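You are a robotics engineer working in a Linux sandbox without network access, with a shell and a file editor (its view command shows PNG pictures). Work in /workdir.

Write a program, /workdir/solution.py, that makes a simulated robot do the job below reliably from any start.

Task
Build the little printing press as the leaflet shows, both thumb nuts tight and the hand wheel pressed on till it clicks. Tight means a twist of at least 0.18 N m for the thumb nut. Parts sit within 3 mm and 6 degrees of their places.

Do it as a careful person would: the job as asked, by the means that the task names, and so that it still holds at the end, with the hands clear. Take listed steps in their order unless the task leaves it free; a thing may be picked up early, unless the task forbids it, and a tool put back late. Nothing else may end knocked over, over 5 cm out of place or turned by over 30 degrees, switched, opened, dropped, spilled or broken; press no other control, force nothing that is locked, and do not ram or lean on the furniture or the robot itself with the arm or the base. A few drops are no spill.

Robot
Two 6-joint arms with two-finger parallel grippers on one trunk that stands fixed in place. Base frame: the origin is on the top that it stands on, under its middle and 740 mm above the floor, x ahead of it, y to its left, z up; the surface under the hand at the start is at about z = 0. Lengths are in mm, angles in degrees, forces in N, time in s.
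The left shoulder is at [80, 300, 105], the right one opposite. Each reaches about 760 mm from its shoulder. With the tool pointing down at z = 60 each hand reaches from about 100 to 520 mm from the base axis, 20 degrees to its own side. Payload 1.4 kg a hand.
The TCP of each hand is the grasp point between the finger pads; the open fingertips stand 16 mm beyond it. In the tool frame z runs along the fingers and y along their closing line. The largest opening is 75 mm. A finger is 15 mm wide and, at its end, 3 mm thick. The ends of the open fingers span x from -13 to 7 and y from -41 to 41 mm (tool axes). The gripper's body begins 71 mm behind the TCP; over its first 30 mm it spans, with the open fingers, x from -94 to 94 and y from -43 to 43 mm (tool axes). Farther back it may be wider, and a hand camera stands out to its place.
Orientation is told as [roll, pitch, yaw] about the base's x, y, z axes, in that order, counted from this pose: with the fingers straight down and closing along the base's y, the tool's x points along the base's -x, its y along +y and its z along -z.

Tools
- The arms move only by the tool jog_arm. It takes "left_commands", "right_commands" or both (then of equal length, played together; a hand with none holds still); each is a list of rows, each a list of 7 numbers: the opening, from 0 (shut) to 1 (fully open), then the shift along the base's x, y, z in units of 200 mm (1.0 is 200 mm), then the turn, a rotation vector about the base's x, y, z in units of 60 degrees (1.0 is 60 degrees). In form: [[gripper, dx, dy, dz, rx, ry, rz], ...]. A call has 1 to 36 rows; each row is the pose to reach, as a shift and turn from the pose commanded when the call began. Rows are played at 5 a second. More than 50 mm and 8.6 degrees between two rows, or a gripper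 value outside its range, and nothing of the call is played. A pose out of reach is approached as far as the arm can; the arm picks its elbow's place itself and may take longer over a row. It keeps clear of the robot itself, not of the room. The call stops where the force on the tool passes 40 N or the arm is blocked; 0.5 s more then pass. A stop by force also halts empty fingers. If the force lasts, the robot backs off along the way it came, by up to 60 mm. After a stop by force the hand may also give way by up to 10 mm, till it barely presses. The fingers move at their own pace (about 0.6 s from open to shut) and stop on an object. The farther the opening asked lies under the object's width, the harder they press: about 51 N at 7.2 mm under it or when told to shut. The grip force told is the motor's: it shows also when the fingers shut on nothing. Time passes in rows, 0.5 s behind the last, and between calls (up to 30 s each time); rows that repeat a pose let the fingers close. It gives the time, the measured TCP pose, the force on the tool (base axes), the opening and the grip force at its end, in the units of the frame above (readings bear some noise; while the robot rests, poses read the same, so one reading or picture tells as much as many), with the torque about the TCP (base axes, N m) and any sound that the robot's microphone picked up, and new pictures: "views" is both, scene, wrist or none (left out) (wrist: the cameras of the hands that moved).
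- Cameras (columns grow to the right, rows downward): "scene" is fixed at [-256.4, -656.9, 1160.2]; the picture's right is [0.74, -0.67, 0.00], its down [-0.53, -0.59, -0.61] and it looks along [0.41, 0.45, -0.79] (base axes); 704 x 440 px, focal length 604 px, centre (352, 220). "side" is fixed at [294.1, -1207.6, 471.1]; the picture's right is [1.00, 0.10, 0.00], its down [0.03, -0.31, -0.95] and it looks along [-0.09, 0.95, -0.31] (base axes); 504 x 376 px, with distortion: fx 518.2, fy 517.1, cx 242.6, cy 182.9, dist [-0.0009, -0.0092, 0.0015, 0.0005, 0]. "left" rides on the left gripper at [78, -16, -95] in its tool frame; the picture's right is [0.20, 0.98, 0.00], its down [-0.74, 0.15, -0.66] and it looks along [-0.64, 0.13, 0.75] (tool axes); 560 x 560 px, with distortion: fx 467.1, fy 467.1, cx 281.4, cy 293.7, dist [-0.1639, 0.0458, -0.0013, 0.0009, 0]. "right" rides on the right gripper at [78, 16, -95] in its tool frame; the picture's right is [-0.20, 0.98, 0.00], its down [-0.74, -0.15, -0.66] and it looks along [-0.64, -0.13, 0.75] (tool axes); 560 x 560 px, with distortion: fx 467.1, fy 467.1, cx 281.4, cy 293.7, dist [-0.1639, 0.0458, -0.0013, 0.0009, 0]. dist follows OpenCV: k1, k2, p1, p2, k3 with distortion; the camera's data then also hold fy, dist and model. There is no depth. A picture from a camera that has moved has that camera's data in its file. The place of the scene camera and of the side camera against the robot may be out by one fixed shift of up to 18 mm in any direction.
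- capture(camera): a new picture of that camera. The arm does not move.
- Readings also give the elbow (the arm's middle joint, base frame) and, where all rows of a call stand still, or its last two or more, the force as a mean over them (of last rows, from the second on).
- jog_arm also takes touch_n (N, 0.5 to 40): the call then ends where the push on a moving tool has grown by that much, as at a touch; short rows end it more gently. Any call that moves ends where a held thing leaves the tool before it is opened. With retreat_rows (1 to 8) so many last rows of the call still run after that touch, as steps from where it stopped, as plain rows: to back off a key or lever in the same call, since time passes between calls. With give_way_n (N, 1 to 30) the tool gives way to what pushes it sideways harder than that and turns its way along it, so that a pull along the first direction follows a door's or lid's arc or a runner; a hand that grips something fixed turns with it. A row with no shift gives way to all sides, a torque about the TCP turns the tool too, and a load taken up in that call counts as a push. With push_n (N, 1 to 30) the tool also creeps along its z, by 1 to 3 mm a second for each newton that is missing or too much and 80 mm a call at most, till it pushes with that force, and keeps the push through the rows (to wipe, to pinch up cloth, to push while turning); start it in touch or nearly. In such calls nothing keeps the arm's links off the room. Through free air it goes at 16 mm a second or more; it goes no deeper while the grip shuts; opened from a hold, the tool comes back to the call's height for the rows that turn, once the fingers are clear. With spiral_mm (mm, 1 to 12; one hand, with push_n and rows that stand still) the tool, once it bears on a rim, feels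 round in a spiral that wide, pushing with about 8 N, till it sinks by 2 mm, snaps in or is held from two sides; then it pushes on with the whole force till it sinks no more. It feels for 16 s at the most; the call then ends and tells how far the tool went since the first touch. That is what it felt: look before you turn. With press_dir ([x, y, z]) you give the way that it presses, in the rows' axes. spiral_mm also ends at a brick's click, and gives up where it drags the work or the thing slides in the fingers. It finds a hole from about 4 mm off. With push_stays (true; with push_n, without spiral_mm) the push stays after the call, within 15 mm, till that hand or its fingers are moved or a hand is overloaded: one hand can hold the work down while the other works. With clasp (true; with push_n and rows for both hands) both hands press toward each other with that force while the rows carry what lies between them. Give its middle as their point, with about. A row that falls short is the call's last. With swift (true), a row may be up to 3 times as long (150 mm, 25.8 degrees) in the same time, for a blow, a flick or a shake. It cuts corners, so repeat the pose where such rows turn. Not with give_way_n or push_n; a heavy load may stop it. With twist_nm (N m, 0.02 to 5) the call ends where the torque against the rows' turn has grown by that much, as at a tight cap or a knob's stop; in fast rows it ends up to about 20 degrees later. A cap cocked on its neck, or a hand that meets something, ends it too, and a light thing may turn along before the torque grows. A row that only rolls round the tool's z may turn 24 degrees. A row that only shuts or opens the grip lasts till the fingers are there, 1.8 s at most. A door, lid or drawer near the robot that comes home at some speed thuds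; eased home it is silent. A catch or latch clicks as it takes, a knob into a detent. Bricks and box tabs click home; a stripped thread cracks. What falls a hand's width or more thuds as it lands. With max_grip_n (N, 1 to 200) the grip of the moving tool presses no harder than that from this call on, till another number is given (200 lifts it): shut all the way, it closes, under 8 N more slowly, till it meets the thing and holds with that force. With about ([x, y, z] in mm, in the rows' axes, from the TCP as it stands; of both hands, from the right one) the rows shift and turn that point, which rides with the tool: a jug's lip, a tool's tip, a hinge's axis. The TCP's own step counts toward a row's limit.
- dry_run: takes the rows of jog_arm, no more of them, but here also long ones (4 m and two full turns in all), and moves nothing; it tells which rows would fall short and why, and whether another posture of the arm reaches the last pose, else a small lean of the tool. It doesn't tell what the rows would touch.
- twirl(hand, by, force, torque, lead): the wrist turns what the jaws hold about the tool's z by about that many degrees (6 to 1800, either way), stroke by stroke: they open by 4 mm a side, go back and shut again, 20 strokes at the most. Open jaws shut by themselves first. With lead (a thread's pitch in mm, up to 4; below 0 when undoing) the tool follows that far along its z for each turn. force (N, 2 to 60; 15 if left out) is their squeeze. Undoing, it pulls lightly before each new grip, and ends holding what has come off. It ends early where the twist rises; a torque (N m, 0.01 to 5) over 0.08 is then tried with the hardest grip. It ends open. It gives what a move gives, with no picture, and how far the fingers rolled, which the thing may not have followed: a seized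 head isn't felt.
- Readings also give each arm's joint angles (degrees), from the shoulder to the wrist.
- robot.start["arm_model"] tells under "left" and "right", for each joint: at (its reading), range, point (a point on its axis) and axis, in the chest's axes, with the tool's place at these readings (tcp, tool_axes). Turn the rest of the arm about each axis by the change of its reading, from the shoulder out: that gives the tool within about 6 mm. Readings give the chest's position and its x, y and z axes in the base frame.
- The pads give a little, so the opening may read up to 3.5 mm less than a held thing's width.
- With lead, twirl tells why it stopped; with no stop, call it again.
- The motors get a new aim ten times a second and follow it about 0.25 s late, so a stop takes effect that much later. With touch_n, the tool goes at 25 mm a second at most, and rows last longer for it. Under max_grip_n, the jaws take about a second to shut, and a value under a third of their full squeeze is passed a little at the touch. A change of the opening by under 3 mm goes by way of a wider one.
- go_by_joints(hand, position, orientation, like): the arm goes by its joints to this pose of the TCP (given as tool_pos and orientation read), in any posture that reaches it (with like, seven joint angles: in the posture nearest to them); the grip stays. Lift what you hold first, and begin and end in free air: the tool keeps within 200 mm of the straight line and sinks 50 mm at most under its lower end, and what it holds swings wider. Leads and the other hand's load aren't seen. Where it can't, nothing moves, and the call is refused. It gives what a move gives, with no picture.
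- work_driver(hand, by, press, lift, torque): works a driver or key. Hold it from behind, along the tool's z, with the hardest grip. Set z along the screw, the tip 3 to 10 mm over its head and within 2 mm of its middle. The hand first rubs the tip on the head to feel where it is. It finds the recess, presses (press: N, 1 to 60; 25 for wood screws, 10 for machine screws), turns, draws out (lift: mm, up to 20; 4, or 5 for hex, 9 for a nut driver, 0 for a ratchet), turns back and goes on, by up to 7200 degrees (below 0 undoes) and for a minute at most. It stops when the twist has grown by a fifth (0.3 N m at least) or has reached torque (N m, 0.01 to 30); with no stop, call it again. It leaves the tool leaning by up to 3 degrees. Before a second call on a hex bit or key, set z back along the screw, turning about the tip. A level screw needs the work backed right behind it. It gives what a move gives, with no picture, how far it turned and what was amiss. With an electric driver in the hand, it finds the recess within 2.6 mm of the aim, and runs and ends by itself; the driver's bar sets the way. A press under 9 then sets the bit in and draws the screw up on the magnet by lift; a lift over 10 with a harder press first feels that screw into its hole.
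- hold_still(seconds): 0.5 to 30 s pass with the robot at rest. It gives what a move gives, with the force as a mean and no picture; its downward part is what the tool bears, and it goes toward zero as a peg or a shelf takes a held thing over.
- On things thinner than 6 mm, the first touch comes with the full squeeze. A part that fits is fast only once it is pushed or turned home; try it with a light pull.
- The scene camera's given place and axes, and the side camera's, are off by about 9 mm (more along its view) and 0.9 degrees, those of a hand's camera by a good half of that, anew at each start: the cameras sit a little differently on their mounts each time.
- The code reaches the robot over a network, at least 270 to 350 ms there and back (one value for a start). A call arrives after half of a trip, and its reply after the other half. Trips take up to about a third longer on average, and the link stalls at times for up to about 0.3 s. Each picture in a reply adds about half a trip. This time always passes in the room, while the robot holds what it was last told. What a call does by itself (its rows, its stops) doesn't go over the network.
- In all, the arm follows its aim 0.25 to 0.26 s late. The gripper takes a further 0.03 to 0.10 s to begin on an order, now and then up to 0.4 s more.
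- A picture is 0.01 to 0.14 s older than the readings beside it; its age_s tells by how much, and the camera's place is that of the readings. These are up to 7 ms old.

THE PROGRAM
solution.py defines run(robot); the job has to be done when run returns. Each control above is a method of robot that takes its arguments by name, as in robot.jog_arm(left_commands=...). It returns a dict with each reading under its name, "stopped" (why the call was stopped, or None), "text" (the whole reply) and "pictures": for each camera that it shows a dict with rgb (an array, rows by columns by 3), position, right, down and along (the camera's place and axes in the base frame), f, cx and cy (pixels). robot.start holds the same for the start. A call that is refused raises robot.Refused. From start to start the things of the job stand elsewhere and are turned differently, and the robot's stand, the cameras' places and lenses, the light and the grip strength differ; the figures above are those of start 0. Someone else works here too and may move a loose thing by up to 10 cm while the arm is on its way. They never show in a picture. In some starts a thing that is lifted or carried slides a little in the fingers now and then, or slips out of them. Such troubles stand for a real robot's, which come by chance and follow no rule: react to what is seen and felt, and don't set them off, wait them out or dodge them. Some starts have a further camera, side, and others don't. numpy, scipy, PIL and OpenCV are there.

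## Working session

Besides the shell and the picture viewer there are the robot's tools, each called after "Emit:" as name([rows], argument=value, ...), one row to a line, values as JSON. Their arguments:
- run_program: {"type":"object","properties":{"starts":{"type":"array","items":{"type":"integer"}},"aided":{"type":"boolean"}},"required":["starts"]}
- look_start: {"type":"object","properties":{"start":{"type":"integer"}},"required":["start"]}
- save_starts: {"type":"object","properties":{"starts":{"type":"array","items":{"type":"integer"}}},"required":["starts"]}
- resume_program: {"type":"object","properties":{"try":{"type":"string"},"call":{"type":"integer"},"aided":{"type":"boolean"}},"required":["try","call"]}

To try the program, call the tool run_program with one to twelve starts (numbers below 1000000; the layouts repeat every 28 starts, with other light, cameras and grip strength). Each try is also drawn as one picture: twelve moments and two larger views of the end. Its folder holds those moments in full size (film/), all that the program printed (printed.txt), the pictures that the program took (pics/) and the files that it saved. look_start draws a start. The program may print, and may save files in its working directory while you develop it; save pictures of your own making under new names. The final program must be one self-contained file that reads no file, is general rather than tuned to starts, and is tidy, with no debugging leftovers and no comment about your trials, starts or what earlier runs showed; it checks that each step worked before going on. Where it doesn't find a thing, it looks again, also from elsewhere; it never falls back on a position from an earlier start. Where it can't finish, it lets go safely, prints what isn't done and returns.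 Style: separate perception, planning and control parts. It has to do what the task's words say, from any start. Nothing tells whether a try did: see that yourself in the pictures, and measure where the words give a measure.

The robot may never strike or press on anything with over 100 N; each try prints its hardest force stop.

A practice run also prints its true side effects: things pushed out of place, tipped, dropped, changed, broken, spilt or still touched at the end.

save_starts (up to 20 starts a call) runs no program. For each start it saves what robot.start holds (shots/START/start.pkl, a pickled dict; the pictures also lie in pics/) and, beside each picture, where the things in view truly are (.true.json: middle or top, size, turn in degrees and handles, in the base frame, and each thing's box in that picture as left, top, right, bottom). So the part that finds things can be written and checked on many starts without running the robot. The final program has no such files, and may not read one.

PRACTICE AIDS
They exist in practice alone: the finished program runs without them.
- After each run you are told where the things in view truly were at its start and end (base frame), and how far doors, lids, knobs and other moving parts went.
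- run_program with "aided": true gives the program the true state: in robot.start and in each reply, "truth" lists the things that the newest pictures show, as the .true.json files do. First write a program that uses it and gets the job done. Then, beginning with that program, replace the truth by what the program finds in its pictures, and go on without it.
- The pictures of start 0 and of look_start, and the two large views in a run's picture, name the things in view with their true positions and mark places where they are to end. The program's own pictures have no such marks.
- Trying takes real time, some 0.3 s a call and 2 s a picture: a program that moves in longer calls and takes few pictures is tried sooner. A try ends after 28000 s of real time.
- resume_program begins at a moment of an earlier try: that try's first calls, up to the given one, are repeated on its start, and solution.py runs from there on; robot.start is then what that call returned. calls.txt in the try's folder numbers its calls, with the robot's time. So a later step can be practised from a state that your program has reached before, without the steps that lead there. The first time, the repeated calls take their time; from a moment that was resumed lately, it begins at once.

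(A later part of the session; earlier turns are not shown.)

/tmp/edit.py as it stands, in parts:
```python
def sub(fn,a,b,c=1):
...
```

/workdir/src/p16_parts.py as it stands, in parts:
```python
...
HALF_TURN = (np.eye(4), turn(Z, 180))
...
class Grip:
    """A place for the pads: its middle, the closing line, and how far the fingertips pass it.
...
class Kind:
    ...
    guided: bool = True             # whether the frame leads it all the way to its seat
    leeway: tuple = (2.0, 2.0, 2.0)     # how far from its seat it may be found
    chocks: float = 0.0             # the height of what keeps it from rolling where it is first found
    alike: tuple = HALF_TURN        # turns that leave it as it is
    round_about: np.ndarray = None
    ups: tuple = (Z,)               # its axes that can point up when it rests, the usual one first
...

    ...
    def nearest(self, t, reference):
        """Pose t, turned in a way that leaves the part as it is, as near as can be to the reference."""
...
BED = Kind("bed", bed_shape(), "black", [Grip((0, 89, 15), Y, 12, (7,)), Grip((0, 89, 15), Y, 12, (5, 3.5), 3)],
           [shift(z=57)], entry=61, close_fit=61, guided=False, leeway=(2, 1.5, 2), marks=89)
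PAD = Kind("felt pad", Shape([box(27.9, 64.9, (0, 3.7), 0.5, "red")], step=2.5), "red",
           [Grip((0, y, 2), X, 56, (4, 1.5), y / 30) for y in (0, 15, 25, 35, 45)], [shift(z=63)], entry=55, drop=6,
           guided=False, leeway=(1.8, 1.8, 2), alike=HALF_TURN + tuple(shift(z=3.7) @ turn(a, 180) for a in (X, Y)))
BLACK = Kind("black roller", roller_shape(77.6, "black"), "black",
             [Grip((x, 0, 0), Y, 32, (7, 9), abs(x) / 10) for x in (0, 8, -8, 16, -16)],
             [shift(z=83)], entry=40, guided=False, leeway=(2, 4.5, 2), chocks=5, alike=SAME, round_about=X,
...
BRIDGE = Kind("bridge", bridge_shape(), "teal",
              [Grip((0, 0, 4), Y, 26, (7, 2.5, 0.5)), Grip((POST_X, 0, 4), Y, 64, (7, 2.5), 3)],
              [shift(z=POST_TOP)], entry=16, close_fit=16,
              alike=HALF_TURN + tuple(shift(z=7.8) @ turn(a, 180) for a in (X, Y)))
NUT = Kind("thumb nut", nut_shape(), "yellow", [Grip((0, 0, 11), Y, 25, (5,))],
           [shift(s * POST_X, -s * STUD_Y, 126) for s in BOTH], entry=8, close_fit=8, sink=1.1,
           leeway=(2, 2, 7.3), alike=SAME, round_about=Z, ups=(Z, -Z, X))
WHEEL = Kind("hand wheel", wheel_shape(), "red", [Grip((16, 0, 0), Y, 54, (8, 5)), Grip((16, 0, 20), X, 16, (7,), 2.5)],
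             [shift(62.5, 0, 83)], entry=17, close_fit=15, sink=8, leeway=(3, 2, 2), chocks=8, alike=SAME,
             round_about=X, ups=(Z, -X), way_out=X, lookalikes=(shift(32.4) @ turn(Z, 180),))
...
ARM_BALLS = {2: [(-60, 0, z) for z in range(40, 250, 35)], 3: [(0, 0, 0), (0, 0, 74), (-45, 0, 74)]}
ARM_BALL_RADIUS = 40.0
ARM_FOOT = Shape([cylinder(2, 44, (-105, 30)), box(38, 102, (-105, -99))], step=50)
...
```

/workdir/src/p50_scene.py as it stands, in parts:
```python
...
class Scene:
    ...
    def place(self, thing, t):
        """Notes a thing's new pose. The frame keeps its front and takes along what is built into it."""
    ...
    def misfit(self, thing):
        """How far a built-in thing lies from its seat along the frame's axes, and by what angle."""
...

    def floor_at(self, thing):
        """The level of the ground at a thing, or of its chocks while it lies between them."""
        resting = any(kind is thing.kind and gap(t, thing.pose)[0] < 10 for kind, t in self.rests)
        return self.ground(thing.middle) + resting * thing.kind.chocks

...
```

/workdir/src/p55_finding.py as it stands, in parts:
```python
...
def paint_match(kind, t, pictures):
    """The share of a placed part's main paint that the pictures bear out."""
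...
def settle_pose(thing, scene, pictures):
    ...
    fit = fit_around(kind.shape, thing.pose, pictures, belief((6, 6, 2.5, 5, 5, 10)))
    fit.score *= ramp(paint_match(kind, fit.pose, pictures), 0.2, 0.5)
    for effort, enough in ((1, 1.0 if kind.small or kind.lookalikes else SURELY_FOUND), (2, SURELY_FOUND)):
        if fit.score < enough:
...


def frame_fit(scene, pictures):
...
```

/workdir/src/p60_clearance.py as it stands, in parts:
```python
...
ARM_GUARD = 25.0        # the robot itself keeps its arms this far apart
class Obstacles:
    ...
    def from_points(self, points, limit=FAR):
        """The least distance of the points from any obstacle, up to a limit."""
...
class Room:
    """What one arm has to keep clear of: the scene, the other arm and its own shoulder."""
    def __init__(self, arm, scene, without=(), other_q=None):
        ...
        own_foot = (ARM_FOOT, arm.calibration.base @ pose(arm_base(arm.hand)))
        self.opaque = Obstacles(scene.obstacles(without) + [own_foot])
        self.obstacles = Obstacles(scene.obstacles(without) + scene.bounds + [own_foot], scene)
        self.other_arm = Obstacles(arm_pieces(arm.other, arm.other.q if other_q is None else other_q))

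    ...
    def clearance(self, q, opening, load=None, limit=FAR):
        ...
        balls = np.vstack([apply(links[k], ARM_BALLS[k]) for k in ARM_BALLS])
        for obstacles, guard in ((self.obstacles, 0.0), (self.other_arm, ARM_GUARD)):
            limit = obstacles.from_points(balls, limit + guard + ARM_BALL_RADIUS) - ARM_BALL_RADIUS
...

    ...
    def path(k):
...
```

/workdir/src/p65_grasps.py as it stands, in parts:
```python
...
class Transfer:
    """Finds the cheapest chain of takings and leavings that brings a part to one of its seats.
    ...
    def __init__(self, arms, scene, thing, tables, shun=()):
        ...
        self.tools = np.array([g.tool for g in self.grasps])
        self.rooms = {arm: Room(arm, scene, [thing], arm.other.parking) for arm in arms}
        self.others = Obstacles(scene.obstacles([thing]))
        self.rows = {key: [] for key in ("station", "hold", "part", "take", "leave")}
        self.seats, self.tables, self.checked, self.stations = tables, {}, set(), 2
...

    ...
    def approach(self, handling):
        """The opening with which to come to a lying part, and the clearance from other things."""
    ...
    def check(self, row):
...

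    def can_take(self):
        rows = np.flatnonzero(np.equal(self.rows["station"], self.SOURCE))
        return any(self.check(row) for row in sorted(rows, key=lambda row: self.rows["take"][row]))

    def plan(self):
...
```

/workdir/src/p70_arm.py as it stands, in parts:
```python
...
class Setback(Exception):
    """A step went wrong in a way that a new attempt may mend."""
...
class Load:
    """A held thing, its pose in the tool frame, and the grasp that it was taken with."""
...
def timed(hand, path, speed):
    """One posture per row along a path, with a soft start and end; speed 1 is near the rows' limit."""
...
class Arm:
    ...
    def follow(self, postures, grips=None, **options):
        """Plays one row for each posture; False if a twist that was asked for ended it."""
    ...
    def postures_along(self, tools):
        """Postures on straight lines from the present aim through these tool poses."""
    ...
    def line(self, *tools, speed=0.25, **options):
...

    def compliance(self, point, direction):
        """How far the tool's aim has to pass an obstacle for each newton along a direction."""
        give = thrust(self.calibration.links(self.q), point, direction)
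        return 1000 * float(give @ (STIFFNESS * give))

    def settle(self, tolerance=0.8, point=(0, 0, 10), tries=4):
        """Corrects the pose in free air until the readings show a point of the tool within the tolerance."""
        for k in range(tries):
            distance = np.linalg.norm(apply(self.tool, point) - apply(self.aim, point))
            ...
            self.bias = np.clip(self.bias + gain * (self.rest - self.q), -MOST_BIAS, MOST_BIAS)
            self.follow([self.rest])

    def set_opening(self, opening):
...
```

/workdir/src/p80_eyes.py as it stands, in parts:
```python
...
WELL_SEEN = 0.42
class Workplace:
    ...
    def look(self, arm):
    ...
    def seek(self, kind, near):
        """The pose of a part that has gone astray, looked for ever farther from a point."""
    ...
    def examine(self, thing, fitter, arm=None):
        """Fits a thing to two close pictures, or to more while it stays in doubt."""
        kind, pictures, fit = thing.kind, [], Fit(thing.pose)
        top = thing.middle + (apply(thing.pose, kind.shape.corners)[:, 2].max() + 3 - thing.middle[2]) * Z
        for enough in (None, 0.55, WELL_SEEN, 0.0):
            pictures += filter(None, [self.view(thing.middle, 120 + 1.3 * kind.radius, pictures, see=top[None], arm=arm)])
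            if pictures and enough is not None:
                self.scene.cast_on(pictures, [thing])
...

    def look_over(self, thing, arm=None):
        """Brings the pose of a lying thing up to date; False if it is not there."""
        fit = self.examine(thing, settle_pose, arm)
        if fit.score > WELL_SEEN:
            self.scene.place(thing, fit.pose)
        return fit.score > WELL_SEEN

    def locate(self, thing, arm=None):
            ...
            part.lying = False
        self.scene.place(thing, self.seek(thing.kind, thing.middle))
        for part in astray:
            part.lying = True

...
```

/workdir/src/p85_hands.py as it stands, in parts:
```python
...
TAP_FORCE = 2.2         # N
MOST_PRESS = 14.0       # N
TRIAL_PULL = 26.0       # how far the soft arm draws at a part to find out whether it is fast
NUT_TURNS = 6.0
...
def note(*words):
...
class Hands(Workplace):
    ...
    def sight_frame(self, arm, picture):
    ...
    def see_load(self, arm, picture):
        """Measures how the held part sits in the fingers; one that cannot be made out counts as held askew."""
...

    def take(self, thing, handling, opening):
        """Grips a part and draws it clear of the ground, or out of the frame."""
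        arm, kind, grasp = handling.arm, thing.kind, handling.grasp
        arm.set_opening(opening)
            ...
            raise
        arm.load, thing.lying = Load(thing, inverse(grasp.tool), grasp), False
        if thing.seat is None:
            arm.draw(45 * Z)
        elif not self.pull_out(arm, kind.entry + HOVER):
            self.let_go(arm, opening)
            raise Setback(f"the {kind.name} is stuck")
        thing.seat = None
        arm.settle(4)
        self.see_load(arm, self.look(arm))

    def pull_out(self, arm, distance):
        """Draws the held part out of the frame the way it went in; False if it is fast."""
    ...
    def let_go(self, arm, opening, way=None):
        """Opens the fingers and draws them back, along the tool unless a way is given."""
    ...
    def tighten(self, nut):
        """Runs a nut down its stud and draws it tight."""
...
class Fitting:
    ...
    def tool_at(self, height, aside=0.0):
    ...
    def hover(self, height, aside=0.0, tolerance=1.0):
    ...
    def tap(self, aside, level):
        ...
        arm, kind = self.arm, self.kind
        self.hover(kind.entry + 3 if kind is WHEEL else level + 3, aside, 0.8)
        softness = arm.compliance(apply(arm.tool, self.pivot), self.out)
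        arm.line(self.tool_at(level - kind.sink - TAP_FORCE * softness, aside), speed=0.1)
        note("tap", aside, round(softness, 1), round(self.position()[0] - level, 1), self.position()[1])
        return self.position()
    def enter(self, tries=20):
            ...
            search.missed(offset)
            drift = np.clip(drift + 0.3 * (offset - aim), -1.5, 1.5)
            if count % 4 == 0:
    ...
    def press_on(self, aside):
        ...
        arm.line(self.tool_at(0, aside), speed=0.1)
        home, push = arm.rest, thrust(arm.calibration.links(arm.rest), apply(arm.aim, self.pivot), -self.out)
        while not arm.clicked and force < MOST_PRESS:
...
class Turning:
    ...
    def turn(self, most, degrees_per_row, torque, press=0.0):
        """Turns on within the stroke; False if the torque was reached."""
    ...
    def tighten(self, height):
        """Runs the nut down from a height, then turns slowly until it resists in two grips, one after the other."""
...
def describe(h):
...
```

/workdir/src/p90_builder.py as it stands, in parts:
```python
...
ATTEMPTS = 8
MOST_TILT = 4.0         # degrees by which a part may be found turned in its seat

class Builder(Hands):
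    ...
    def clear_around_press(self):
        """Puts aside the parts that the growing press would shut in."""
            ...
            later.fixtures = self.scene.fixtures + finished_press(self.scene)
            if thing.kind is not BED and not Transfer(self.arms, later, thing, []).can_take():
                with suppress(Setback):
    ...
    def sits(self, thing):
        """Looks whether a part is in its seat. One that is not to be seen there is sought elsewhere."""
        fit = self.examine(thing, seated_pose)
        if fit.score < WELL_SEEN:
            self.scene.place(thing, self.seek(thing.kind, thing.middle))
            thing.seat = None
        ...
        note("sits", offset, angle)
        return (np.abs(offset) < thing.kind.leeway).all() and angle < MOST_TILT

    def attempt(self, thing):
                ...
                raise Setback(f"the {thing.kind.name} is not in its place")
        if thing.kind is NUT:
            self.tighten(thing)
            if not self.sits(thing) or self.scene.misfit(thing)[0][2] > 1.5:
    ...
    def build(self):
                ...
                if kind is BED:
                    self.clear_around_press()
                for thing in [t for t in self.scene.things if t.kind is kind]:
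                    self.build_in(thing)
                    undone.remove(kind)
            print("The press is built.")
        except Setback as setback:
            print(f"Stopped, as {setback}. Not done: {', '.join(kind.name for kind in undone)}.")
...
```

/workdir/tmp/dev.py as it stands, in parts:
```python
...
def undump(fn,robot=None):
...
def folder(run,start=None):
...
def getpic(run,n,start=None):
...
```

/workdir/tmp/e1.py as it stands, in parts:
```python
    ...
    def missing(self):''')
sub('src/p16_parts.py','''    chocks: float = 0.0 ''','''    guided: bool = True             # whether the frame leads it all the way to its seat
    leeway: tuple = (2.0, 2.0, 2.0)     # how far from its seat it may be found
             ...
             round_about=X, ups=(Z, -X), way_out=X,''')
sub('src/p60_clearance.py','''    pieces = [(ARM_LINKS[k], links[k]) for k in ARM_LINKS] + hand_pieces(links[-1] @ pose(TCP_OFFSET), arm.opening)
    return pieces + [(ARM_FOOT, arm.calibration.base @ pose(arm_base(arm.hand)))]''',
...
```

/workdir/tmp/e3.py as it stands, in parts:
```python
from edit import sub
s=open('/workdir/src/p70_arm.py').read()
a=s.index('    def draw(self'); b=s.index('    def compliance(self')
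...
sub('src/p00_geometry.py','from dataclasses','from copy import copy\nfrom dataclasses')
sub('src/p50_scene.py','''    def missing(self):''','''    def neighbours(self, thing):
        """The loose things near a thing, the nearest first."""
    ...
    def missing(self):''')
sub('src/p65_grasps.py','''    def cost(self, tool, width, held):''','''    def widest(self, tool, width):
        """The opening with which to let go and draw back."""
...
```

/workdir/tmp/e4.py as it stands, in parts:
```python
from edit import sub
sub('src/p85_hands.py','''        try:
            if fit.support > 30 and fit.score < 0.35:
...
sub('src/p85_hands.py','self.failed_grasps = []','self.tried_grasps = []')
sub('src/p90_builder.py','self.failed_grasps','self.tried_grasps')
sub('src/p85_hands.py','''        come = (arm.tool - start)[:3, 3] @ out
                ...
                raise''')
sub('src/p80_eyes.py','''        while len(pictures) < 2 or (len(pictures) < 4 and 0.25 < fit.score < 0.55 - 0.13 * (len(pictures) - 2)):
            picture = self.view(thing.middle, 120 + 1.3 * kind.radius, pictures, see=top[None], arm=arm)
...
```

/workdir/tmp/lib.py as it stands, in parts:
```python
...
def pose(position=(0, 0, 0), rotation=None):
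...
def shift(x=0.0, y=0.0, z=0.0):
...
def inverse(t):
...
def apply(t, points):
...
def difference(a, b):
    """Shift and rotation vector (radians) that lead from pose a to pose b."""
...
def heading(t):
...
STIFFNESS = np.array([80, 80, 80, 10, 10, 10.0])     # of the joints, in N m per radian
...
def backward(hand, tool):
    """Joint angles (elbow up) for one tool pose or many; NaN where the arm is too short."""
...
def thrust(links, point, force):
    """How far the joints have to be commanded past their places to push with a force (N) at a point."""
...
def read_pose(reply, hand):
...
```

```bash
cd /workdir; export OMP_NUM_THREADS=1; awk '/BEGIN white0/,/END/' runs/026_start72/dev.txt | grep -E "plan|!!|BEGIN|sits|release" | cut -c1-260 | head -24; cat > tmp/s4.py <<'E'
from dev import *
from builtins import print
log=pickle.load(open(folder(26,72)+'/log.pkl','rb'))
b,_,_=undump(folder(26,72)+'/ck_white1.pkl'); sc=b.scene; arm=b.arms[0]
ob=Obstacles([(t.kind.shape,t.pose) for t in sc.built()+[sc.frame]])
k=0
for i,(n,name,kw,rep) in enumerate(log):
    if rep.get('stopped') and 'upper' in rep['stopped']:
        for j in (i-1,i):
            r=log[j][3]
            if 'left_tool_pos' not in r: continue
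            q=backward('left',read_pose(r,'left')); L=arm.calibration.links(q)
            studs=apply(inverse(L[1])@sc.frame.pose,[(46,-21,134),(-46,21,134),(46,21,124),(-46,-21,124),(52,32,118),(52,-32,118),(-52,32,118),(-52,-32,118)])
            print(log[j][0],r.get('stopped'),np.degrees(q).round(),'\n',studs.round().tolist())
        k+=1
        if k>1: break
T=pickle.load(open('tmp/T.pkl','rb'))
print([(n,int(min(np.linalg.norm(np.array(t['centre'][:2])-(60,s*300)) for s in BOTH))) for n in range(28) for t in T[n] if t['name']=='press frame'])
E
python3 tmp/s4.py; cat src/p62_survey.py | sed -n 1,61p
```

```text
[643 427/1941s] BEGIN white0
[647 430/1950s]  p216 plan ['l tcp[410. 271.  45.] lean22 w19 q[-2. 21. 97. 61. 24. 73.] g[-0.  5. 39.]', 'l tcp[220. 197. 122.] lean22 w19 q[-24. -19. 120.  74.  24.  63.] g[-0.  5. 39.]']
[663 431/1967s]  p218 plan ['l tcp[220. 198. 121.] lean22 w19 q[-24. -19. 121.  74.  24.  63.] g[-0.  6. 38.]']
[679 433/1991s]  p220 release 4.99 [ 0.1 -0.2  0. ]
[689 435/2007s]  p222 sits [-0.5 -0.1  4.1] 1.03
[689 435/2007s]   !! the white bearing is not in its place
[704 483/2093s]  p227 sits [-1.6  0.5  3.8] 3.22
[704 483/2093s]  p227 plan ['r tcp[220. 185. 128.] lean29 w19 q[ 71.  34.  60.  53.  -7. -14.] g[-0.  7. 41.]', 'r tcp[128. 187. 124.] lean30 w19 q[82. 30. 68. 49. -5. -4.] g[-0.  7. 41.]']
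[723 485/2116s]  p229 plan ['r tcp[128. 186. 125.] lean30 w19 q[82. 30. 67. 49. -4. -3.] g[ 0.  7. 42.]']
[737 486/2138s]  p231 release -1.2 [-1.1 -0.3  0. ]
[747 494/2165s]  p233 sits [ 0.4 -0.5 -0.1] 0.35
[747 495/2165s] BEGIN white1
[751 498/2174s]  p235 plan ['r tcp[199.  26.  47.] lean30 w19 q[ 69.   1. 123.  23.  -1.   3.] g[-0.  7. 41.]', 'r tcp[222. 187. 124.] lean30 w19 q[ 70.  35.  59.  53. -11. -15.] g[-0.  7. 41.]']
[762 499/2187s]  p237 plan ['r tcp[222. 187. 123.] lean30 w19 q[ 70.  35.  61.  52. -10. -14.] g[ 0.  7. 40.]']
[880 509/2353s]  p243 release 0.98 [-0.3  0.8  0. ]
[889 510/2368s]  p245 sits [ 0.2 -0.3 -0.3] 0.07
[889 510/2368s] BEGIN bridge0
[895 512/2379s]  p247 plan ['l tcp[ 425. -128.   24.] lean37 w26 q[-44.  56.  49.  51.  30.  37.] g[ 7.  0. -2.]', 'l tcp[167. 194. 134.] lean37 w26 q[-59. -41. 132.  71. -27. -54.] g[ 7.  0. -2.]']
[906 512/2391s]   !! the left arm stopped: stopped in row 1 (left hand): the arm was blocked (upper arm on something outside); the commanded pose is now the measured one
[921 566/2487s]  p253 plan ['l tcp[ 425. -128.   24.] lean37 w26 q[-44.  56.  49.  51.  30.  37.] g[ 7.  0. -2.]', 'l tcp[168. 194. 134.] lean38 w26 q[-59. -41. 132.  71. -28. -54.] g[ 7.  0. -2.]']
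[931 567/2499s]   !! the left arm stopped: stopped in row 1 (left hand): the arm was blocked (upper arm on something outside); the commanded pose is now the measured one
[946 620/2590s]  p259 plan ['l tcp[ 425. -170.   26.] lean45 w64 q[-46.  59.  47.  43.  34.  32.] g[36.  0. -5.]', 'l tcp[210. 193. 136.] lean45 w64 q[-51. -42. 135.  58. -29. -43.] g[36.  0. -5.]']
[952 620/2600s]   !! the left arm stopped: stopped in row 1 (left hand): the arm was blocked (upper arm on something outside); the commanded pose is now the measured one
[967 669/2687s]  p265 plan ['l tcp[ 425. -128.   24.] lean37 w26 q[-44.  56.  49.  51.  30.  37.] g[ 7.  0. -2.]', 'l tcp[168. 193. 134.] lean38 w26 q[-60. -41. 132.  71. -28. -55.] g[ 7.  0. -2.]']
905 None [-44.  54.  49.  51.  30.  37.] 
 [[31.0, 2.0, 99.0], [88.0, 32.0, 177.0], [55.0, -30.0, 116.0], [80.0, 63.0, 148.0], [62.0, -42.0, 115.0], [37.0, 6.0, 80.0], [108.0, 27.0, 177.0], [83.0, 75.0, 142.0]]
906 stopped in row 1 (left hand): the arm was blocked (upper arm on something outside); the commanded pose is now the measured one [-44.  54.  50.  51.  30.  37.] 
 [[31.0, 2.0, 99.0], [90.0, 31.0, 176.0], [56.0, -30.0, 115.0], [81.0, 63.0, 148.0], [63.0, -42.0, 114.0], [37.0, 6.0, 80.0], [109.0, 27.0, 176.0], [84.0, 75.0, 142.0]]
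930 None [-44.  54.  49.  52.  31.  37.] 
 [[31.0, 1.0, 99.0], [88.0, 30.0, 177.0], [55.0, -31.0, 116.0], [80.0, 62.0, 149.0], [62.0, -43.0, 114.0], [37.0, 5.0, 80.0], [108.0, 26.0, 177.0], [83.0, 74.0, 143.0]]
931 stopped in row 1 (left hand): the arm was blocked (upper arm on something outside); the commanded pose is now the measured one [-44.  54.  49.  51.  30.  37.] 
 [[31.0, 1.0, 99.0], [89.0, 30.0, 177.0], [55.0, -31.0, 116.0], [80.0, 62.0, 149.0], [62.0, -43.0, 114.0], [37.0, 5.0, 80.0], [108.0, 26.0, 177.0], [83.0, 74.0, 143.0]]
[(0, 328), (1, 222), (2, 306), (3, 297), (4, 362), (5, 358), (6, 206), (7, 325), (8, 348), (9, 265), (10, 324), (11, 254), (12, 204), (13, 176), (14, 358), (15, 361), (16, 159), (17, 302), (18, 379), (19, 387), (20, 270), (21, 213), (22, 340), (23, 421), (24, 384), (25, 418), (26, 192), (27, 341)]
def view_worth(lens, cameras, points):
    """How well a camera at one pose or at each of many shows each point, from 0 to 1."""
    offsets = points - cameras[..., None, :3, 3]
    distance = np.linalg.norm(offsets, axis=-1)
    near, steep = np.clip((560 - distance) / 200, 0, 1), np.clip((-offsets[..., 2] / distance - 0.45) / 0.25, 0, 1)
    return lens.sees(lens.pixels(offsets @ cameras[..., :3, :3]), 20) * near * steep


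def shown(picture, points):
    """How well a picture that was taken shows each point."""
    worth = view_worth(picture, picture.pose, points)
    seen = np.flatnonzero(worth)
    worth[seen] *= ~picture.hides(points[seen])
    return worth


@lru_cache(maxsize=None)
def high_postures(count=1500):
    """Postures spread over an arm's reach that hold its hand high and point it more or less down."""
    rng, postures = np.random.default_rng(0), []
    while len(postures) < count:
        q = np.radians(rng.uniform([-95, -50, 35, 45, -35, -105], [95, 55, 130, 83, 35, 105]))
        tool = forward("left", q)
        if 175 < tool[2, 3] < 300 and tool[2, 2] < -0.55:
            postures.append(q)
    return np.array(postures)


class Survey:
    """Chooses, one after another, the views of an arm that add most to what is seen of some points."""

    def __init__(self, room, points):
        arm = room.arm
        self.room, self.points, self.postures = room, points, high_postures()
        self.cameras = np.array([arm.calibration.tool(q) @ arm.calibration.mount for q in self.postures])
        self.worth = np.vstack([view_worth(arm.lens, cameras, points).astype(np.float32)
                                for cameras in np.array_split(self.cameras, 15)])
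        self.checked = set()

    def check(self, k):
        self.checked.add(k)
        arm, q, eye = self.room.arm, self.postures[k], self.cameras[k, :3, 3]
        if self.room.clearance(q, MAX_OPENING, arm.carried, 16) < 15:
            self.worth[k] = 0
        else:
            seen = np.flatnonzero(self.worth[k])
            own = Obstacles(arm_pieces(arm, q)[:2])
            self.worth[k, seen] *= ~(self.room.hides(eye, self.points[seen]) | own.hide(eye, self.points[seen]))

    def next(self, need, least_gain):
        """The next posture, given how much is still needed of each point; None if no view adds enough."""
        way = 1 + 0.12 * np.abs(self.postures - self.room.arm.q).sum(1)
        gain = np.minimum(self.worth, need).sum(1)
        while gain.max() > least_gain:
            k = int(np.argmax(gain * (gain > least_gain) / way))
            if k in self.checked:
                self.worth[np.linalg.norm(self.cameras[:, :3, 3] - self.cameras[k, :3, 3], axis=1) < 50] = 0
                return self.postures[k]
            self.check(k)
            gain[k] = np.minimum(self.worth[k], need).sum()
        return None
```

```bash
cd /workdir; for s in 68 70 71 72 75; do echo "== $s"; awk '/BEGIN/{name=$NF; taps=0} / tap /{taps++} / release /{r=$0; sub(/.*release/,"",r); rel=r} / sits /{t=$0; sub(/.*sits/,"",t); printf "%s taps %d rel%s sits%s | ", name,taps,rel,t; taps=0} END{print ""}' runs/026_start$s/dev.txt | sed 's/  */ /g'; done; grep -h "examine frame" runs/026_start*/dev.txt | awk '{print $7}' | tr '\n' ' '
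```

```text
== 68
brass0 taps 1 rel 16.18 [-0. 0. 0.] sits [0.6 0.4 0.7] 1.91 | brass1 taps 1 rel 20.08 [-0.2 -0.7 0. ] sits [-0.3 0.1 -1.8] 0.49 | steel0 taps 21 rel 12.28 [ 1.8 -1.1 0. ] sits [ 1.1 -0.3 -0.3] 0.45 | bed0 taps 1 rel 0.79 [0.7 0.1 0. ] sits [-0.8 -0.9 -0.2] 0.23 | felt0 taps 0 rel 5.3 [0.2 0.6 0. ] sits [-0.2 0. 0.6] 0.38 | black0 taps 0 rel 5.16 [-1.3 0.8 0. ] sits [-3. -3.3 0.1] 0.08 | black0 taps 0 rel 5.16 [-1.3 0.8 0. ] sits [-2.9 -3.1 -0.5] 1.52 | black0 taps 0 rel 0.69 [-0.1 0.1 0. ] sits [-1.4 0.1 0.1] 0.25 | white0 taps 1 rel 1.34 [ 0.1 -0.4 0. ] sits [-0.4 -0.2 -0. ] 0.78 | white1 taps 1 rel -0.9 [0.5 0.4 0. ] sits [ 0.6 0.2 -0.3] 0.47 | bridge0 taps 1 rel 0.6 [-0.2 -0.3 0. ] sits [-0.4 -0.5 0.8] 0.42 | thumb0 taps 3 rel 6.37 [-1.5 -0.7 0. ] sits [-0.1 0.2 5.8] 1.08 | thumb0 taps 0 rel 6.37 [-1.5 -0.7 0. ] sits [-0.3 0.1 -0.3] 1.4 | thumb1 taps 3 rel 5.51 [-0.1 0.9 0. ] sits [0.2 0.4 6.6] 0.28 | thumb1 taps 0 rel 5.51 [-0.1 0.9 0. ] sits [ 0.4 -0.1 0.6] 1.1 | hand0 taps 49 rel -3.82 [ 0. -0.2 -1.4] sits [-2.3 -0.3 -0. ] 0.99 | 
== 70
brass0 taps 1 rel 24.33 [ 0.3 -0.2 0. ] sits [ 0.3 -0. 0.6] 0.4 | brass1 taps 1 rel 30.86 [0.1 0.1 0. ] sits [-0.3 -0.3 0.3] 0.44 | steel0 taps 1 rel 13.64 [-0.5 -0.4 0. ] sits [ 0.4 1. -0.3] 1.41 | bed0 taps 1 rel 1.58 [ 0.2 -0.2 0. ] sits [ 1.1 -0.2 -0.1] 0.4 | felt0 taps 0 rel 4.84 [0. 0.1 0. ] sits [-1.4 1.5 0.6] 0.55 | black0 taps 0 rel 4.21 [-0.5 0. 0. ] sits [-0.5 -0.4 0.2] 0.16 | white0 taps 1 rel -0.35 [-0.2 -0.2 0. ] sits [-0.1 -0.1 -0.4] 1.07 | white1 taps 2 rel -0.72 [0.3 0. 0. ] sits [-0.4 0.2 0.1] 0.3 | bridge0 taps 1 rel 0.42 [0.9 0.4 0. ] sits [0.9 0.8 0.5] 0.33 | thumb0 taps 3 rel 4.92 [0.6 0.5 0. ] sits [-0.1 0.1 6.6] 4.3 | thumb0 taps 0 rel 4.92 [0.6 0.5 0. ] sits [-0.4 -0.2 5.5] 1.28 | thumb0 taps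 0 rel 4.92 [0.6 0.5 0. ] sits [ 0.4 0.6 -0.2] 1.72 | thumb1 taps 6 rel 4.72 [1.4 0.6 0. ] sits [ 0.2 -0.6 7. ] 1.25 | thumb1 taps 0 rel 4.72 [1.4 0.6 0. ] sits [-0.5 0.4 -0.7] 1.54 | hand0 taps 1 rel -2.01 [ 0. -0.8 0.6] sits [-1.7 -0.8 -0.6] 1.54 | 
== 71
brass0 taps 1 rel 19.21 [ 0.3 -0. 0. ] sits [-0.8 0.2 -1.7] 4.09 | brass0 taps 0 rel 19.21 [ 0.3 -0. 0. ] sits [ 0.2 0.1 -0.2] 0.41 | brass1 taps 1 rel 28.16 [0.5 0.1 0. ] sits [-0.7 -0.2 0.4] 0.58 | steel0 taps 1 rel 14.24 [-0. -0. 0.] sits [ 1.1 0.1 -0.3] 1.13 | bed0 taps 1 rel 0.87 [ 0.4 -0.3 0. ] sits [-0.3 -1.1 -0.2] 0.55 | felt0 taps 0 rel 6.63 [-0.1 -0.6 0. ] sits [-0.4 -2.1 0.5] 0.68 | felt0 taps 0 rel 6.63 [-0.1 -0.6 0. ] sits [-0.1 -2.1 0.4] 0.64 | felt0 taps 0 rel 6.63 [-0.1 -0.6 0. ] sits [-0.3 -2.1 0.6] 0.67 | felt0 taps 0 rel 6.63 [-0.1 -0.6 0. ] sits [-0.3 -2.2 0.5] 0.68 | 
== 72
brass0 taps 1 rel 21.05 [-0.5 0.5 0. ] sits [ 0.2 -0.3 0.4] 0.15 | brass1 taps 1 rel 15.41 [-0.1 -0.3 0. ] sits [-0.2 -0.9 -1.4] 0.71 | steel0 taps 1 rel 12.21 [ 0.4 -1.6 0. ] sits [1.2 0.2 0.1] 0.77 | bed0 taps 1 rel -0.18 [-0.4 -0.2 0. ] sits [-0.4 -0.9 0.7] 0.69 | felt0 taps 0 rel 2.95 [0.3 0.1 0. ] sits [1.1 0.3 0.6] 0.2 | black0 taps 0 rel 1.39 [-0.3 -0.4 0. ] sits [ 0.2 -2.4 1.1] 1.28 | white0 taps 2 rel 4.99 [ 0.1 -0.2 0. ] sits [-0.5 -0.1 4.1] 1.03 | white0 taps 0 rel 4.99 [ 0.1 -0.2 0. ] sits [-1.6 0.5 3.8] 3.22 | white0 taps 1 rel -1.2 [-1.1 -0.3 0. ] sits [ 0.4 -0.5 -0.1] 0.35 | white1 taps 18 rel 0.98 [-0.3 0.8 0. ] sits [ 0.2 -0.3 -0.3] 0.07 | 
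== 75
brass0 taps 1 rel 29.78 [ 0.6 -0.3 0. ] sits [ 0.2 -0.3 0.1] 0.28 | brass1 taps 1 rel 20.67 [-0.1 0.1 0. ] sits [-0.4 0.5 0.4] 0.72 | steel0 taps 29 rel 17.31 [-0.3 -0.2 0. ] sits [0.3 0. 0.2] 0.29 | bed0 taps 1 rel 1.77 [-0.1 -0.5 0. ] sits [ 0.8 -0.8 0.6] 0.45 | felt0 taps 0 rel 5.47 [0.2 0.2 0. ] sits [ 0.4 -0.7 0.7] 0.62 | black0 taps 0 rel 0.05 [0.1 0.4 0. ] sits [0.6 1.5 0.1] 0.51 | white0 taps 1 rel -0.57 [0.4 0.3 0. ] sits [-0.2 -0.2 -0.1] 0.3 | white1 taps 2 rel -0.43 [0.1 0.5 0. ] sits [ 0. 0.1 -0.8] 0.75 | bridge0 taps 1 rel 1.12 [-0.3 -0.2 0. ] sits [-1.1 -0.8 1.2] 0.38 | thumb0 taps 3 rel 4.91 [ 0.1 -1.2 0. ] sits [0. 0. 6.1] 1.17 | thumb0 taps 0 rel 4.91 [ 0.1 -1.2 0. ] sits [-0.1 0.1 0.9] 1.22 | thumb1 taps 3 rel 5.28 [-1.2 -2.1 0. ] sits [0.2 0.1 6.8] 1.31 | thumb1 taps 0 rel 5.28 [-1.2 -2.1 0. ] sits [ 0.1 -0.1 0.6] 1.35 | hand0 taps 9 rel -2.17 [ 0. -0.9 0.7] sits [ 0.1 -1.1 0.1] 0.67 | 
0.68 0.73 0.46 0.34 0.5 0.64 0.7 0.7 0.7 0.68 0.71 0.67 0.59 0.71 0.71 0.65 0.65 0.65 0.67 0.67 0.65 0.47 0.45 0.41 0.44 0.41 0.44 0.41 0.44 0.71 0.73 0.73 0.74 0.73 0.73 0.72 0.72 0.69 0.7 
```

```bash
cd /workdir; export OMP_NUM_THREADS=1; sed -n 1,119p src/p55_finding.py | grep -n "def paint_match" -A22; cat > tmp/s5.py <<'E'
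from dev import *
from vz import *
from builtins import print
b,_,_=undump(folder(26,68)+'/ck_black0.pkl'); sc=b.scene; ims=[]
P=[getpic(26,n,68) for n in (98,99,100,101)]; sc.cast_on(P,[sc.frame])
for p in P:
    f=frame_fit(sc,[p]); print(f.score,f.support,paint_match(FRAME,f.pose,[p]),difference(sc.frame.pose,f.pose)/RADIANS)
    ims.append(view(p,sc.frame.middle,120,450,[(FRAME.shape,f.pose)]))
sheet(ims,4)
E
python3 tmp/s5.py
```

```text
78:def paint_match(kind, t, pictures):
79-    """The share of a placed part's main paint that the pictures bear out."""
80-    shares = [paint_shares(p, kind.colour, (p.silhouette(kind.shape, t, kind.colour) > 0) & ~p.blocked) for p in pictures]
81-    return float(sum(s.sum() for s in shares) / (sum(len(s) for s in shares) + 1))
82-
83-
84-def gradients(picture):
85-    """The three entries of each pixel's structure tensor; a change of colour counts more than one of brightness."""
86-    layers = cv2.split(cv2.transform(picture.smooth, np.array([[1 / 3] * 3, [1.2, -1.2, 0], [0.7, 0.7, -1.4]])))
87-    level = 8 * (cv2.blur(layers[0], (9, 9)) + 20)
88-    u, v = (np.array([cv2.Sobel(layer, -1, *order) / level for layer in layers]) for order in ((1, 0), (0, 1)))
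89-    return (u * u).sum(0), (u * v).sum(0), (v * v).sum(0)
90-
91-
92-def clutter(picture):
93-    """How much each pixel's surroundings hold unexplained edges of more than one direction, from 0 to 1."""
94-    uu, uv, vv = gradients(picture)
95-    v, u = np.mgrid[2:picture.height:5, 2:picture.width:5]
96-    known = picture.hides(picture.on_level(np.c_[u.ravel(), v.ravel()], BOARD_TOP), 3.0).reshape(u.shape)
97-    free = cv2.resize(np.float32(~known), uu.shape[::-1]) * ~picture.blocked
98-    limit = free * ramp(np.sqrt(uu + vv), 0.016, 0.045) / (uu + vv + 1e-9)
99-    uu, uv, vv = (cv2.GaussianBlur(g * limit, (0, 0), 10) for g in (uu, uv, vv))
100-    return ramp((uu + vv) / 2 - np.hypot((uu - vv) / 2, uv), 0, 0.12)
0.6961618415667541 437 0.3252616226673126 [ 0.24 -0.31 -0.08  0.04  0.06 -0.03]
0.7111737707603186 454 0.48725271224975586 [ 0.62  0.1  -0.4   0.01 -0.16 -0.09]
0.7226004570195347 291 0.23245573043823242 [ 0.15 -0.26 -0.38 -0.08 -0.11 -0.18]
0.6896662105625968 578 0.6972946524620056 [-0.87  0.74 -1.16  0.25  0.05 -0.04]
```

```bash
cd /workdir; export OMP_NUM_THREADS=1; python3 - <<'E'
import sys; sys.path.insert(0,'tmp')
from edit import sub
# parts
sub('src/p16_parts.py','''    leeway: tuple = (2.0, 2.0, 2.0)     # how far from its seat it may be found
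''','''    leeway: tuple = (2.0, 2.0, 2.0)     # how far from its seat it may be found
    slides: bool = False            # whether it lies loose in its seat, so that it can be slid into place
    lies_on: "Kind" = None          # the flat part that bears it there
''')
sub('src/p16_parts.py','guided=False, leeway=(2, 1.5, 2), marks=89)','guided=False, leeway=(2, 12, 2), slides=True, marks=89)')
sub('src/p16_parts.py','''           [Grip((0, y, 2), X, 56, (4, 1.5), y / 30) for y in (0, 15, 25, 35, 45)], [shift(z=63)], entry=55, drop=6,
           guided=False, leeway=(1.8, 1.8, 2), alike=HALF_TURN + tuple(shift(z=3.7) @ turn(a, 180) for a in (X, Y)))''',
'''           [Grip((0, y, 2), X, 56, (4, 1.5), y / 30) for y in (0, 15, 25, 35, 45)]
           + [Grip((0, y, 2), X, 56, (1, 0, -1), 7) for y in (48, 56)],
           [shift(z=63)], entry=55, drop=6, guided=False, leeway=(8, 12, 2), slides=True, lies_on=BED,
           alike=HALF_TURN + tuple(shift(z=3.7) @ turn(a, 180) for a in (X, Y)))''')
sub('src/p16_parts.py','entry=17, close_fit=15, sink=8,','entry=17, close_fit=13, sink=6,')
sub('src/p16_parts.py','''ARM_BALL_RADIUS = 40.0''','''UPPER_ARM_BALLS = [(-6, 0, z) for z in range(70, 270, 24)]
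ARM_BALL_RADIUS = 40.0''')
# clearance
sub('src/p60_clearance.py','''        for obstacles, guard in ((self.obstacles, 0.0), (self.other_arm, ARM_GUARD)):''','''        limit = self.things.from_points(apply(links[1], UPPER_ARM_BALLS), limit + ARM_BALL_RADIUS) - ARM_BALL_RADIUS
        for obstacles, guard in ((self.obstacles, 0.0), (self.other_arm, ARM_GUARD)):''')
sub('src/p60_clearance.py','''        self.opaque = Obstacles(scene.obstacles(without) + [own_foot])
''','''        self.things = Obstacles(scene.obstacles(without))
        self.opaque = Obstacles(scene.obstacles(without) + [own_foot])
''')
sub('src/p62_survey.py','[95, 55, 130, 83, 35, 105]','[95, 44, 130, 83, 35, 105]')
# scene
sub('src/p50_scene.py','''        """The level of the ground at a thing, or of its chocks while it lies between them."""
''','''        """The level of the ground at a thing, or of its chocks, or a little over the part that it lies on."""
        if self.beneath(thing):
            return apply(self.frame.pose, thing.seat[:3, 3])[2] + 0.8
''')
sub('src/p50_scene.py','''    def floor_at(self, thing):''','''    def beneath(self, thing):
        return [t for t in self.built() if thing.seat is not None and t.kind is thing.kind.lies_on]

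    def floor_at(self, thing):''')
# planner
sub('src/p65_grasps.py','''        self.rooms = {arm: Room(arm, scene, [thing], arm.other.parking) for arm in arms}
        self.others = Obstacles(scene.obstacles([thing]))
''','''        touched = [thing] + scene.beneath(thing)
        self.rooms = {arm: Room(arm, scene, touched, arm.other.parking) for arm in arms}
        self.others = Obstacles(scene.obstacles(touched))
''')
sub('src/p65_grasps.py','''    def can_take(self):
        rows = np.flatnonzero(np.equal(self.rows["station"], self.SOURCE))
        return any(self.check(row) for row in sorted(rows, key=lambda row: self.rows["take"][row]))
''','''    def taking(self):
        """The best way to take the part where it lies, whatever may follow, or None."""
        while np.isfinite(self.rows["take"]).any():
            row = int(np.argmin(self.rows["take"]))
            if row in self.checked:
                return self.handling(row)
            self.check(row)
        return None
''')
# finding
sub('src/p55_finding.py','''    fit.score *= ramp(paint_match(kind, fit.pose, pictures), 0.2, 0.5)
    for effort, enough''','''    if kind is not FRAME:
        fit.score *= ramp(paint_match(kind, fit.pose, pictures), 0.2, 0.5)
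    for effort, enough''')
# arm
sub('src/p70_arm.py','''    def settle(self, tolerance=0.8, point=(0, 0, 10), tries=4):
        """Corrects the pose in free air until the readings show a point of the tool within the tolerance."""
''','''    def settle(self, tolerance=0.8, point=(0, 0, 10), run_up=None, tries=4):
        """Corrects the pose in free air until the readings show a point of the tool within the tolerance.

        With a run-up, each correction comes in from that side, so that friction holds the joints as it will further on.
        """
''')
sub('src/p70_arm.py','''            self.follow([self.rest])
''','''            if run_up is None:
                self.follow([self.rest])
            else:
                self.line(pose(run_up) @ self.aim, self.aim)

    def push(self, point, force):
        """The change of the joints' aims that makes a point of the tool press with a force."""
        return thrust(self.calibration.links(self.rest), apply(self.aim, point), force)
''')
sub('src/p70_arm.py','''    def compliance(self, point, direction):
        """How far the tool's aim has to pass an obstacle for each newton along a direction."""
        give = thrust(self.calibration.links(self.q), point, direction)
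        return 1000 * float(give @ (STIFFNESS * give))
''','''    def compliance(self, point, direction):
        """How far a point of the tool gives way to each newton along a direction."""
        give = self.push(point, direction)
        return 1000 * float(give @ (STIFFNESS * give))
''')
# hands
sub('src/p85_hands.py','''        self.hover(kind.entry + 3 if kind is WHEEL else level + 3, aside, 0.8)
        softness = arm.compliance(apply(arm.tool, self.pivot), self.out)
        arm.line(self.tool_at(level - kind.sink - TAP_FORCE * softness, aside), speed=0.1)
''','''        ready = self.tool_at(level + (5 if kind is WHEEL else 3), aside)
        arm.line(pose(RUN_UP * self.out) @ ready, ready)
        arm.settle(0.8, self.pivot, RUN_UP * self.out)
        straight = arm.postures_along([self.tool_at(level - 3, aside)])
        softness = arm.compliance(self.pivot, self.out)
        force = TAP_FORCE + (kind.sink - 3) / softness
        arm.follow(timed(arm.hand, straight + [straight[-1] + arm.push(self.pivot, -force * self.out)], 0.1))
''')
sub('src/p85_hands.py','''drift = np.clip(drift + 0.3 * (offset - aim), -1.5, 1.5)''','''drift = np.clip(drift + 0.3 * (offset - aim), -2.5, 2.5)''')
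sub('src/p85_hands.py','''        home, push = arm.rest, thrust(arm.calibration.links(arm.rest), apply(arm.aim, self.pivot), -self.out)''','''        home, push = arm.rest, arm.push(self.pivot, -self.out)''')
sub('src/p85_hands.py','''MOST_PRESS = 14.0       # N
''','''RUN_UP = 6.0
MOST_PRESS = 14.0       # N
''')
sub('src/p85_hands.py','''    def take(self, thing, handling, opening):
        """Grips a part and draws it clear of the ground, or out of the frame."""
''','''    def grip(self, thing, handling, opening):
        """Comes to a part, looks at it once more and closes the fingers on it."""
''')
sub('src/p85_hands.py','''        arm.load, thing.lying = Load(thing, inverse(grasp.tool), grasp), False
        if thing.seat is None:
''','''        arm.load, thing.lying = Load(thing, inverse(grasp.tool), grasp), False

    def take(self, thing, handling, opening):
        """Grips a part and draws it clear of the ground, or out of the frame."""
        arm, kind = handling.arm, thing.kind
        self.grip(thing, handling, opening)
        if thing.seat is None:
''')
sub('src/p85_hands.py','''    def pull_out(self, arm, distance):''','''    def slide_home(self, thing, handling, opening):
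        """Slides a flat part that lies a little off its seat to where it belongs, without lifting it."""
        arm, kind = handling.arm, thing.kind
        self.grip(thing, handling, opening)
        try:
            picture = self.look(arm)
            self.see_load(arm, picture)
            now = arm.tool @ arm.load.pose
            goal = kind.nearest(self.sight_frame(arm, picture) @ thing.seat, now)
            start, end = (apply(t, kind.middle)[:2] for t in (now, goal))
            arm.line(shift(*end) @ turn(Z, heading(goal @ inverse(now))) @ shift(*-start) @ arm.tool, speed=0.1)
            arm.settle(0.6, apply(arm.load.pose, kind.middle))
            note("slid", end - start, end - apply(arm.tool @ arm.load.pose, kind.middle)[:2])
        finally:
            self.let_go(arm, opening)

    def pull_out(self, arm, distance):''')
# builder
sub('src/p90_builder.py','not Transfer(self.arms, later, thing, []).can_take():','not Transfer(self.arms, later, thing, []).taking():')
sub('src/p90_builder.py','''        fit = self.examine(thing, seated_pose)
        if fit.score < WELL_SEEN:
''','''        kind, fit = thing.kind, self.examine(thing, seated_pose)
        if fit is None:
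            raise Setback(f"no camera can be brought to show the {kind.name}")
        if fit.score < WELL_SEEN:
''')
sub('src/p90_builder.py','self.seek(thing.kind, thing.middle))\n            thing.seat = None','self.seek(kind, thing.middle))\n            thing.seat = None')
sub('src/p90_builder.py','''        return (np.abs(offset) < thing.kind.leeway).all() and angle < MOST_TILT
''','''        return (np.abs(offset) < kind.leeway).all() and angle < MOST_TILT * (2 if kind.small or kind.slides else 1)

    def lies_true(self, thing, distance):
        offset, angle = self.scene.misfit(thing)
        return np.linalg.norm(offset[:2]) < distance and angle < 1.8 * distance

    def centre(self, thing):
        """Slides a part that lies loose in the press until it is seen well within the tolerance."""
        for _ in range(4):
            if self.lies_true(thing, TOLERANCE / 2):
                return
            transfer = Transfer(self.arms, self.scene, thing, [], self.tried_grasps)
            handling = transfer.taking()
            note("centre", handling and describe(handling))
            if handling is None:
                return
            with suppress(Setback):
                self.slide_home(thing, handling, transfer.approach(handling)[0])
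            self.look_over(thing, fitter=seated_pose)

    def review(self):
        """Sees to the parts that lie loose in the press, as later steps may have moved them."""
        for thing in sorted((t for t in self.scene.built() if t.kind.slides), key=lambda t: t.seat[2, 3]):
            self.look_over(thing, fitter=seated_pose)
            note("review", thing.kind.name, *self.scene.misfit(thing))
            self.centre(thing)
''')
sub('src/p90_builder.py','''        if thing.kind is NUT:
            self.tighten(thing)''','''        if thing.kind.slides:
            self.centre(thing)
        if thing.kind is NUT:
            self.tighten(thing)''')
sub('src/p90_builder.py','''                    self.clear_around_press()
''','''                    self.clear_around_press()
                if kind is BRIDGE:
                    self.review()
''')
sub('src/p90_builder.py','''            print("The press is built.")
''','''            self.review()
            undone = [t.kind for t in self.scene.built() if t.kind.slides and not self.lies_true(t, TOLERANCE)]
            if undone:
                raise Setback("not all parts lie in their places")
            print("The press is built.")
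''')
sub('src/p90_builder.py','''MOST_TILT = 4.0 ''','''TOLERANCE = 3.0         # mm
MOST_TILT = 4.0 ''')
sub('src/p80_eyes.py','''        """Fits a thing to two close pictures, or to more while it stays in doubt."""
        kind, pictures, fit = thing.kind, [], Fit(thing.pose)
''','''        """Fits a thing to two close pictures, or to more while it stays in doubt; None if there is no view of it."""
        kind, pictures, fit = thing.kind, [], None
''')
sub('src/p80_eyes.py','''            pictures += filter(None, [self.view(thing.middle, 120 + 1.3 * kind.radius, pictures, see=top[None], arm=arm)])
''','''            views = (self.view(thing.middle, 120 + 1.3 * kind.radius, pictures, see=see, arm=arm) for see in (top[None], None))
            pictures += itertools.islice(filter(None, views), 1)
''')
sub('src/p80_eyes.py','''    def look_over(self, thing, arm=None):
        """Brings the pose of a lying thing up to date; False if it is not there."""
        fit = self.examine(thing, settle_pose, arm)
        if fit.score > WELL_SEEN:
            self.scene.place(thing, fit.pose)
        return fit.score > WELL_SEEN
''','''    def look_over(self, thing, arm=None, fitter=settle_pose):
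        """Brings the pose of a thing up to date; False if it is seen not to be there."""
        fit = self.examine(thing, fitter, arm)
        if fit and fit.score > WELL_SEEN:
            self.scene.place(thing, fit.pose)
        return fit is None or fit.score > WELL_SEEN
''')
E
python3 build.py; cat tmp/t1.py; cat tmp/mock1.py | head -50
```

```text
from tru import *
from multiprocessing import Pool
V='-v' in sys.argv
def one(n):
    arms,sc=fake(n); filled=[]; out='%2d rL%d '%(n,np.linalg.norm((sc.frame.pose[:3,3]-arm_base('left'))[:2])); t0=time.time(); det=[]
    for kind in (BRASS,STEEL,BED,PAD,BLACK,WHITE,BRIDGE,NUT,WHEEL):
        things=[t for t in sc.things if t.kind is kind]
        while len(things)<len(kind.seats): things.append(Thing(kind,shift(200,-130,6))); sc.things.append(things[-1])
        for th,seat in zip(things,kind.seats):
            tb=SeatTable(kind,seat,filled); tr=Transfer(arms,sc,th,[tb]); pl=tr.plan()
            if pl is None: out+=' %s:NONE'%kind.name[:3].upper()
            else:
                h,c=tb.release(inverse(sc.frame.pose)@pl[-1].tool,pl[-1].grasp.width)
                out+=' %s:%s%d/%d/%.0f%s'%(kind.name[:3],''.join(x.arm.hand[0].upper() if x.grasp.skew else x.arm.hand[0] for x in pl[::2]),angle_between(pl[-1].tool[:3,2],-Z),h,c,'*'*(pl[-1].grasp.cost>2.4)) if len(pl)>2 or pl[-1].grasp.cost>2.4 or V else ''
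                if kind is NUT:
                    st=plan_strokes([Room(a,sc,[th],a.other.parking) for a in arms],sc.frame.pose@seat); out+=' (%s)'%(st and '%s%d/%d'%(st.arm.hand[0],st.angle,angle_between(st.tool[:3,2],-Z)))
            th.pose=sc.frame.pose@seat; th.seat=seat; filled=filled+[(kind,seat)]
    return out+' %ds'%(time.time()-t0)
if __name__=='__main__':
    with Pool(2) as p:
        for o in p.imap(one,[int(a) for a in sys.argv[1:] if a[0]!='-'] or range(28)): print(o,flush=True)
"""Offline smoke test of the whole build with faked fits. usage: mock1.py layout"""
from mock import *
import full
class Mock0(Mock):
    def __init__(s,n):
        s.n=n; s.st=pickle.load(open(f'/workdir/shots/{n%28}/start.pkl','rb')); s.truth=pickle.load(open('/workdir/tmp/T.pkl','rb'))[n%28]; s.start=dict(s.st,truth=s.truth)
        s.p={h:forward(h,np.radians([20*SIDES[h],-35,105,70,0,0])) for h in SIDES}; s.o={h:75 for h in SIDES}
m=Mock0(int(sys.argv[1])); d=f'/tmp/mock_start{m.n}'; os.makedirs(d,exist_ok=True); os.chdir(d); open('dev.txt','w')
Calibration.sight=lambda *a:None
lib.fit_shape=lambda shape,guess,pictures,prior,*a,**k: Fit(guess,.8,100,prior)
lib.settle_pose=lambda th,*a: Fit(th.pose,.8,100); lib.paint_match=lambda *a:1.0
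def ts(b):
    arms,b.scene=fake(m.n%28)
    for a,f in zip(b.arms,arms): a.calibration=f.calibration; a.q=a.rest=a.sent=a.parking
Workplace.take_stock=ts
so=Arm.set_opening
def set_opening(s,o):
    so(s,o)
    if o==0: s.opening=m.o[s.hand]=sys._getframe(1).f_locals['grasp'].width if 'grasp' in sys._getframe(1).f_locals else s.load.grasp.width if s.load else 25
Arm.set_opening=set_opening
jog=m.jog_arm; cnt=[0]
def jog2(**k):
    o=dict(m.o); jog(**k)
    for h in SIDES:
        if m.o[h]==0: m.o[h]=o[h]
    r=m.reply()
    if 'twist_nm' in k:
        cnt[0]+=1
        if cnt[0]%8>4: r['stopped']='torque'
    if sys._getframe(4).f_code.co_name=='press_on': r['heard']='snap'
    return r
m.jog_arm=jog2
Fitting.enter=lambda s:(s.tap(np.zeros(3),s.kind.close_fit),np.zeros(3))[1]
dev.flush=lambda:keep.clear(); full.flush=dev.flush
full.full(m); os.system("grep -E 'DONE|!!|CRASH|PRINT|Error|File' dev.txt | cut -c1-200")
```

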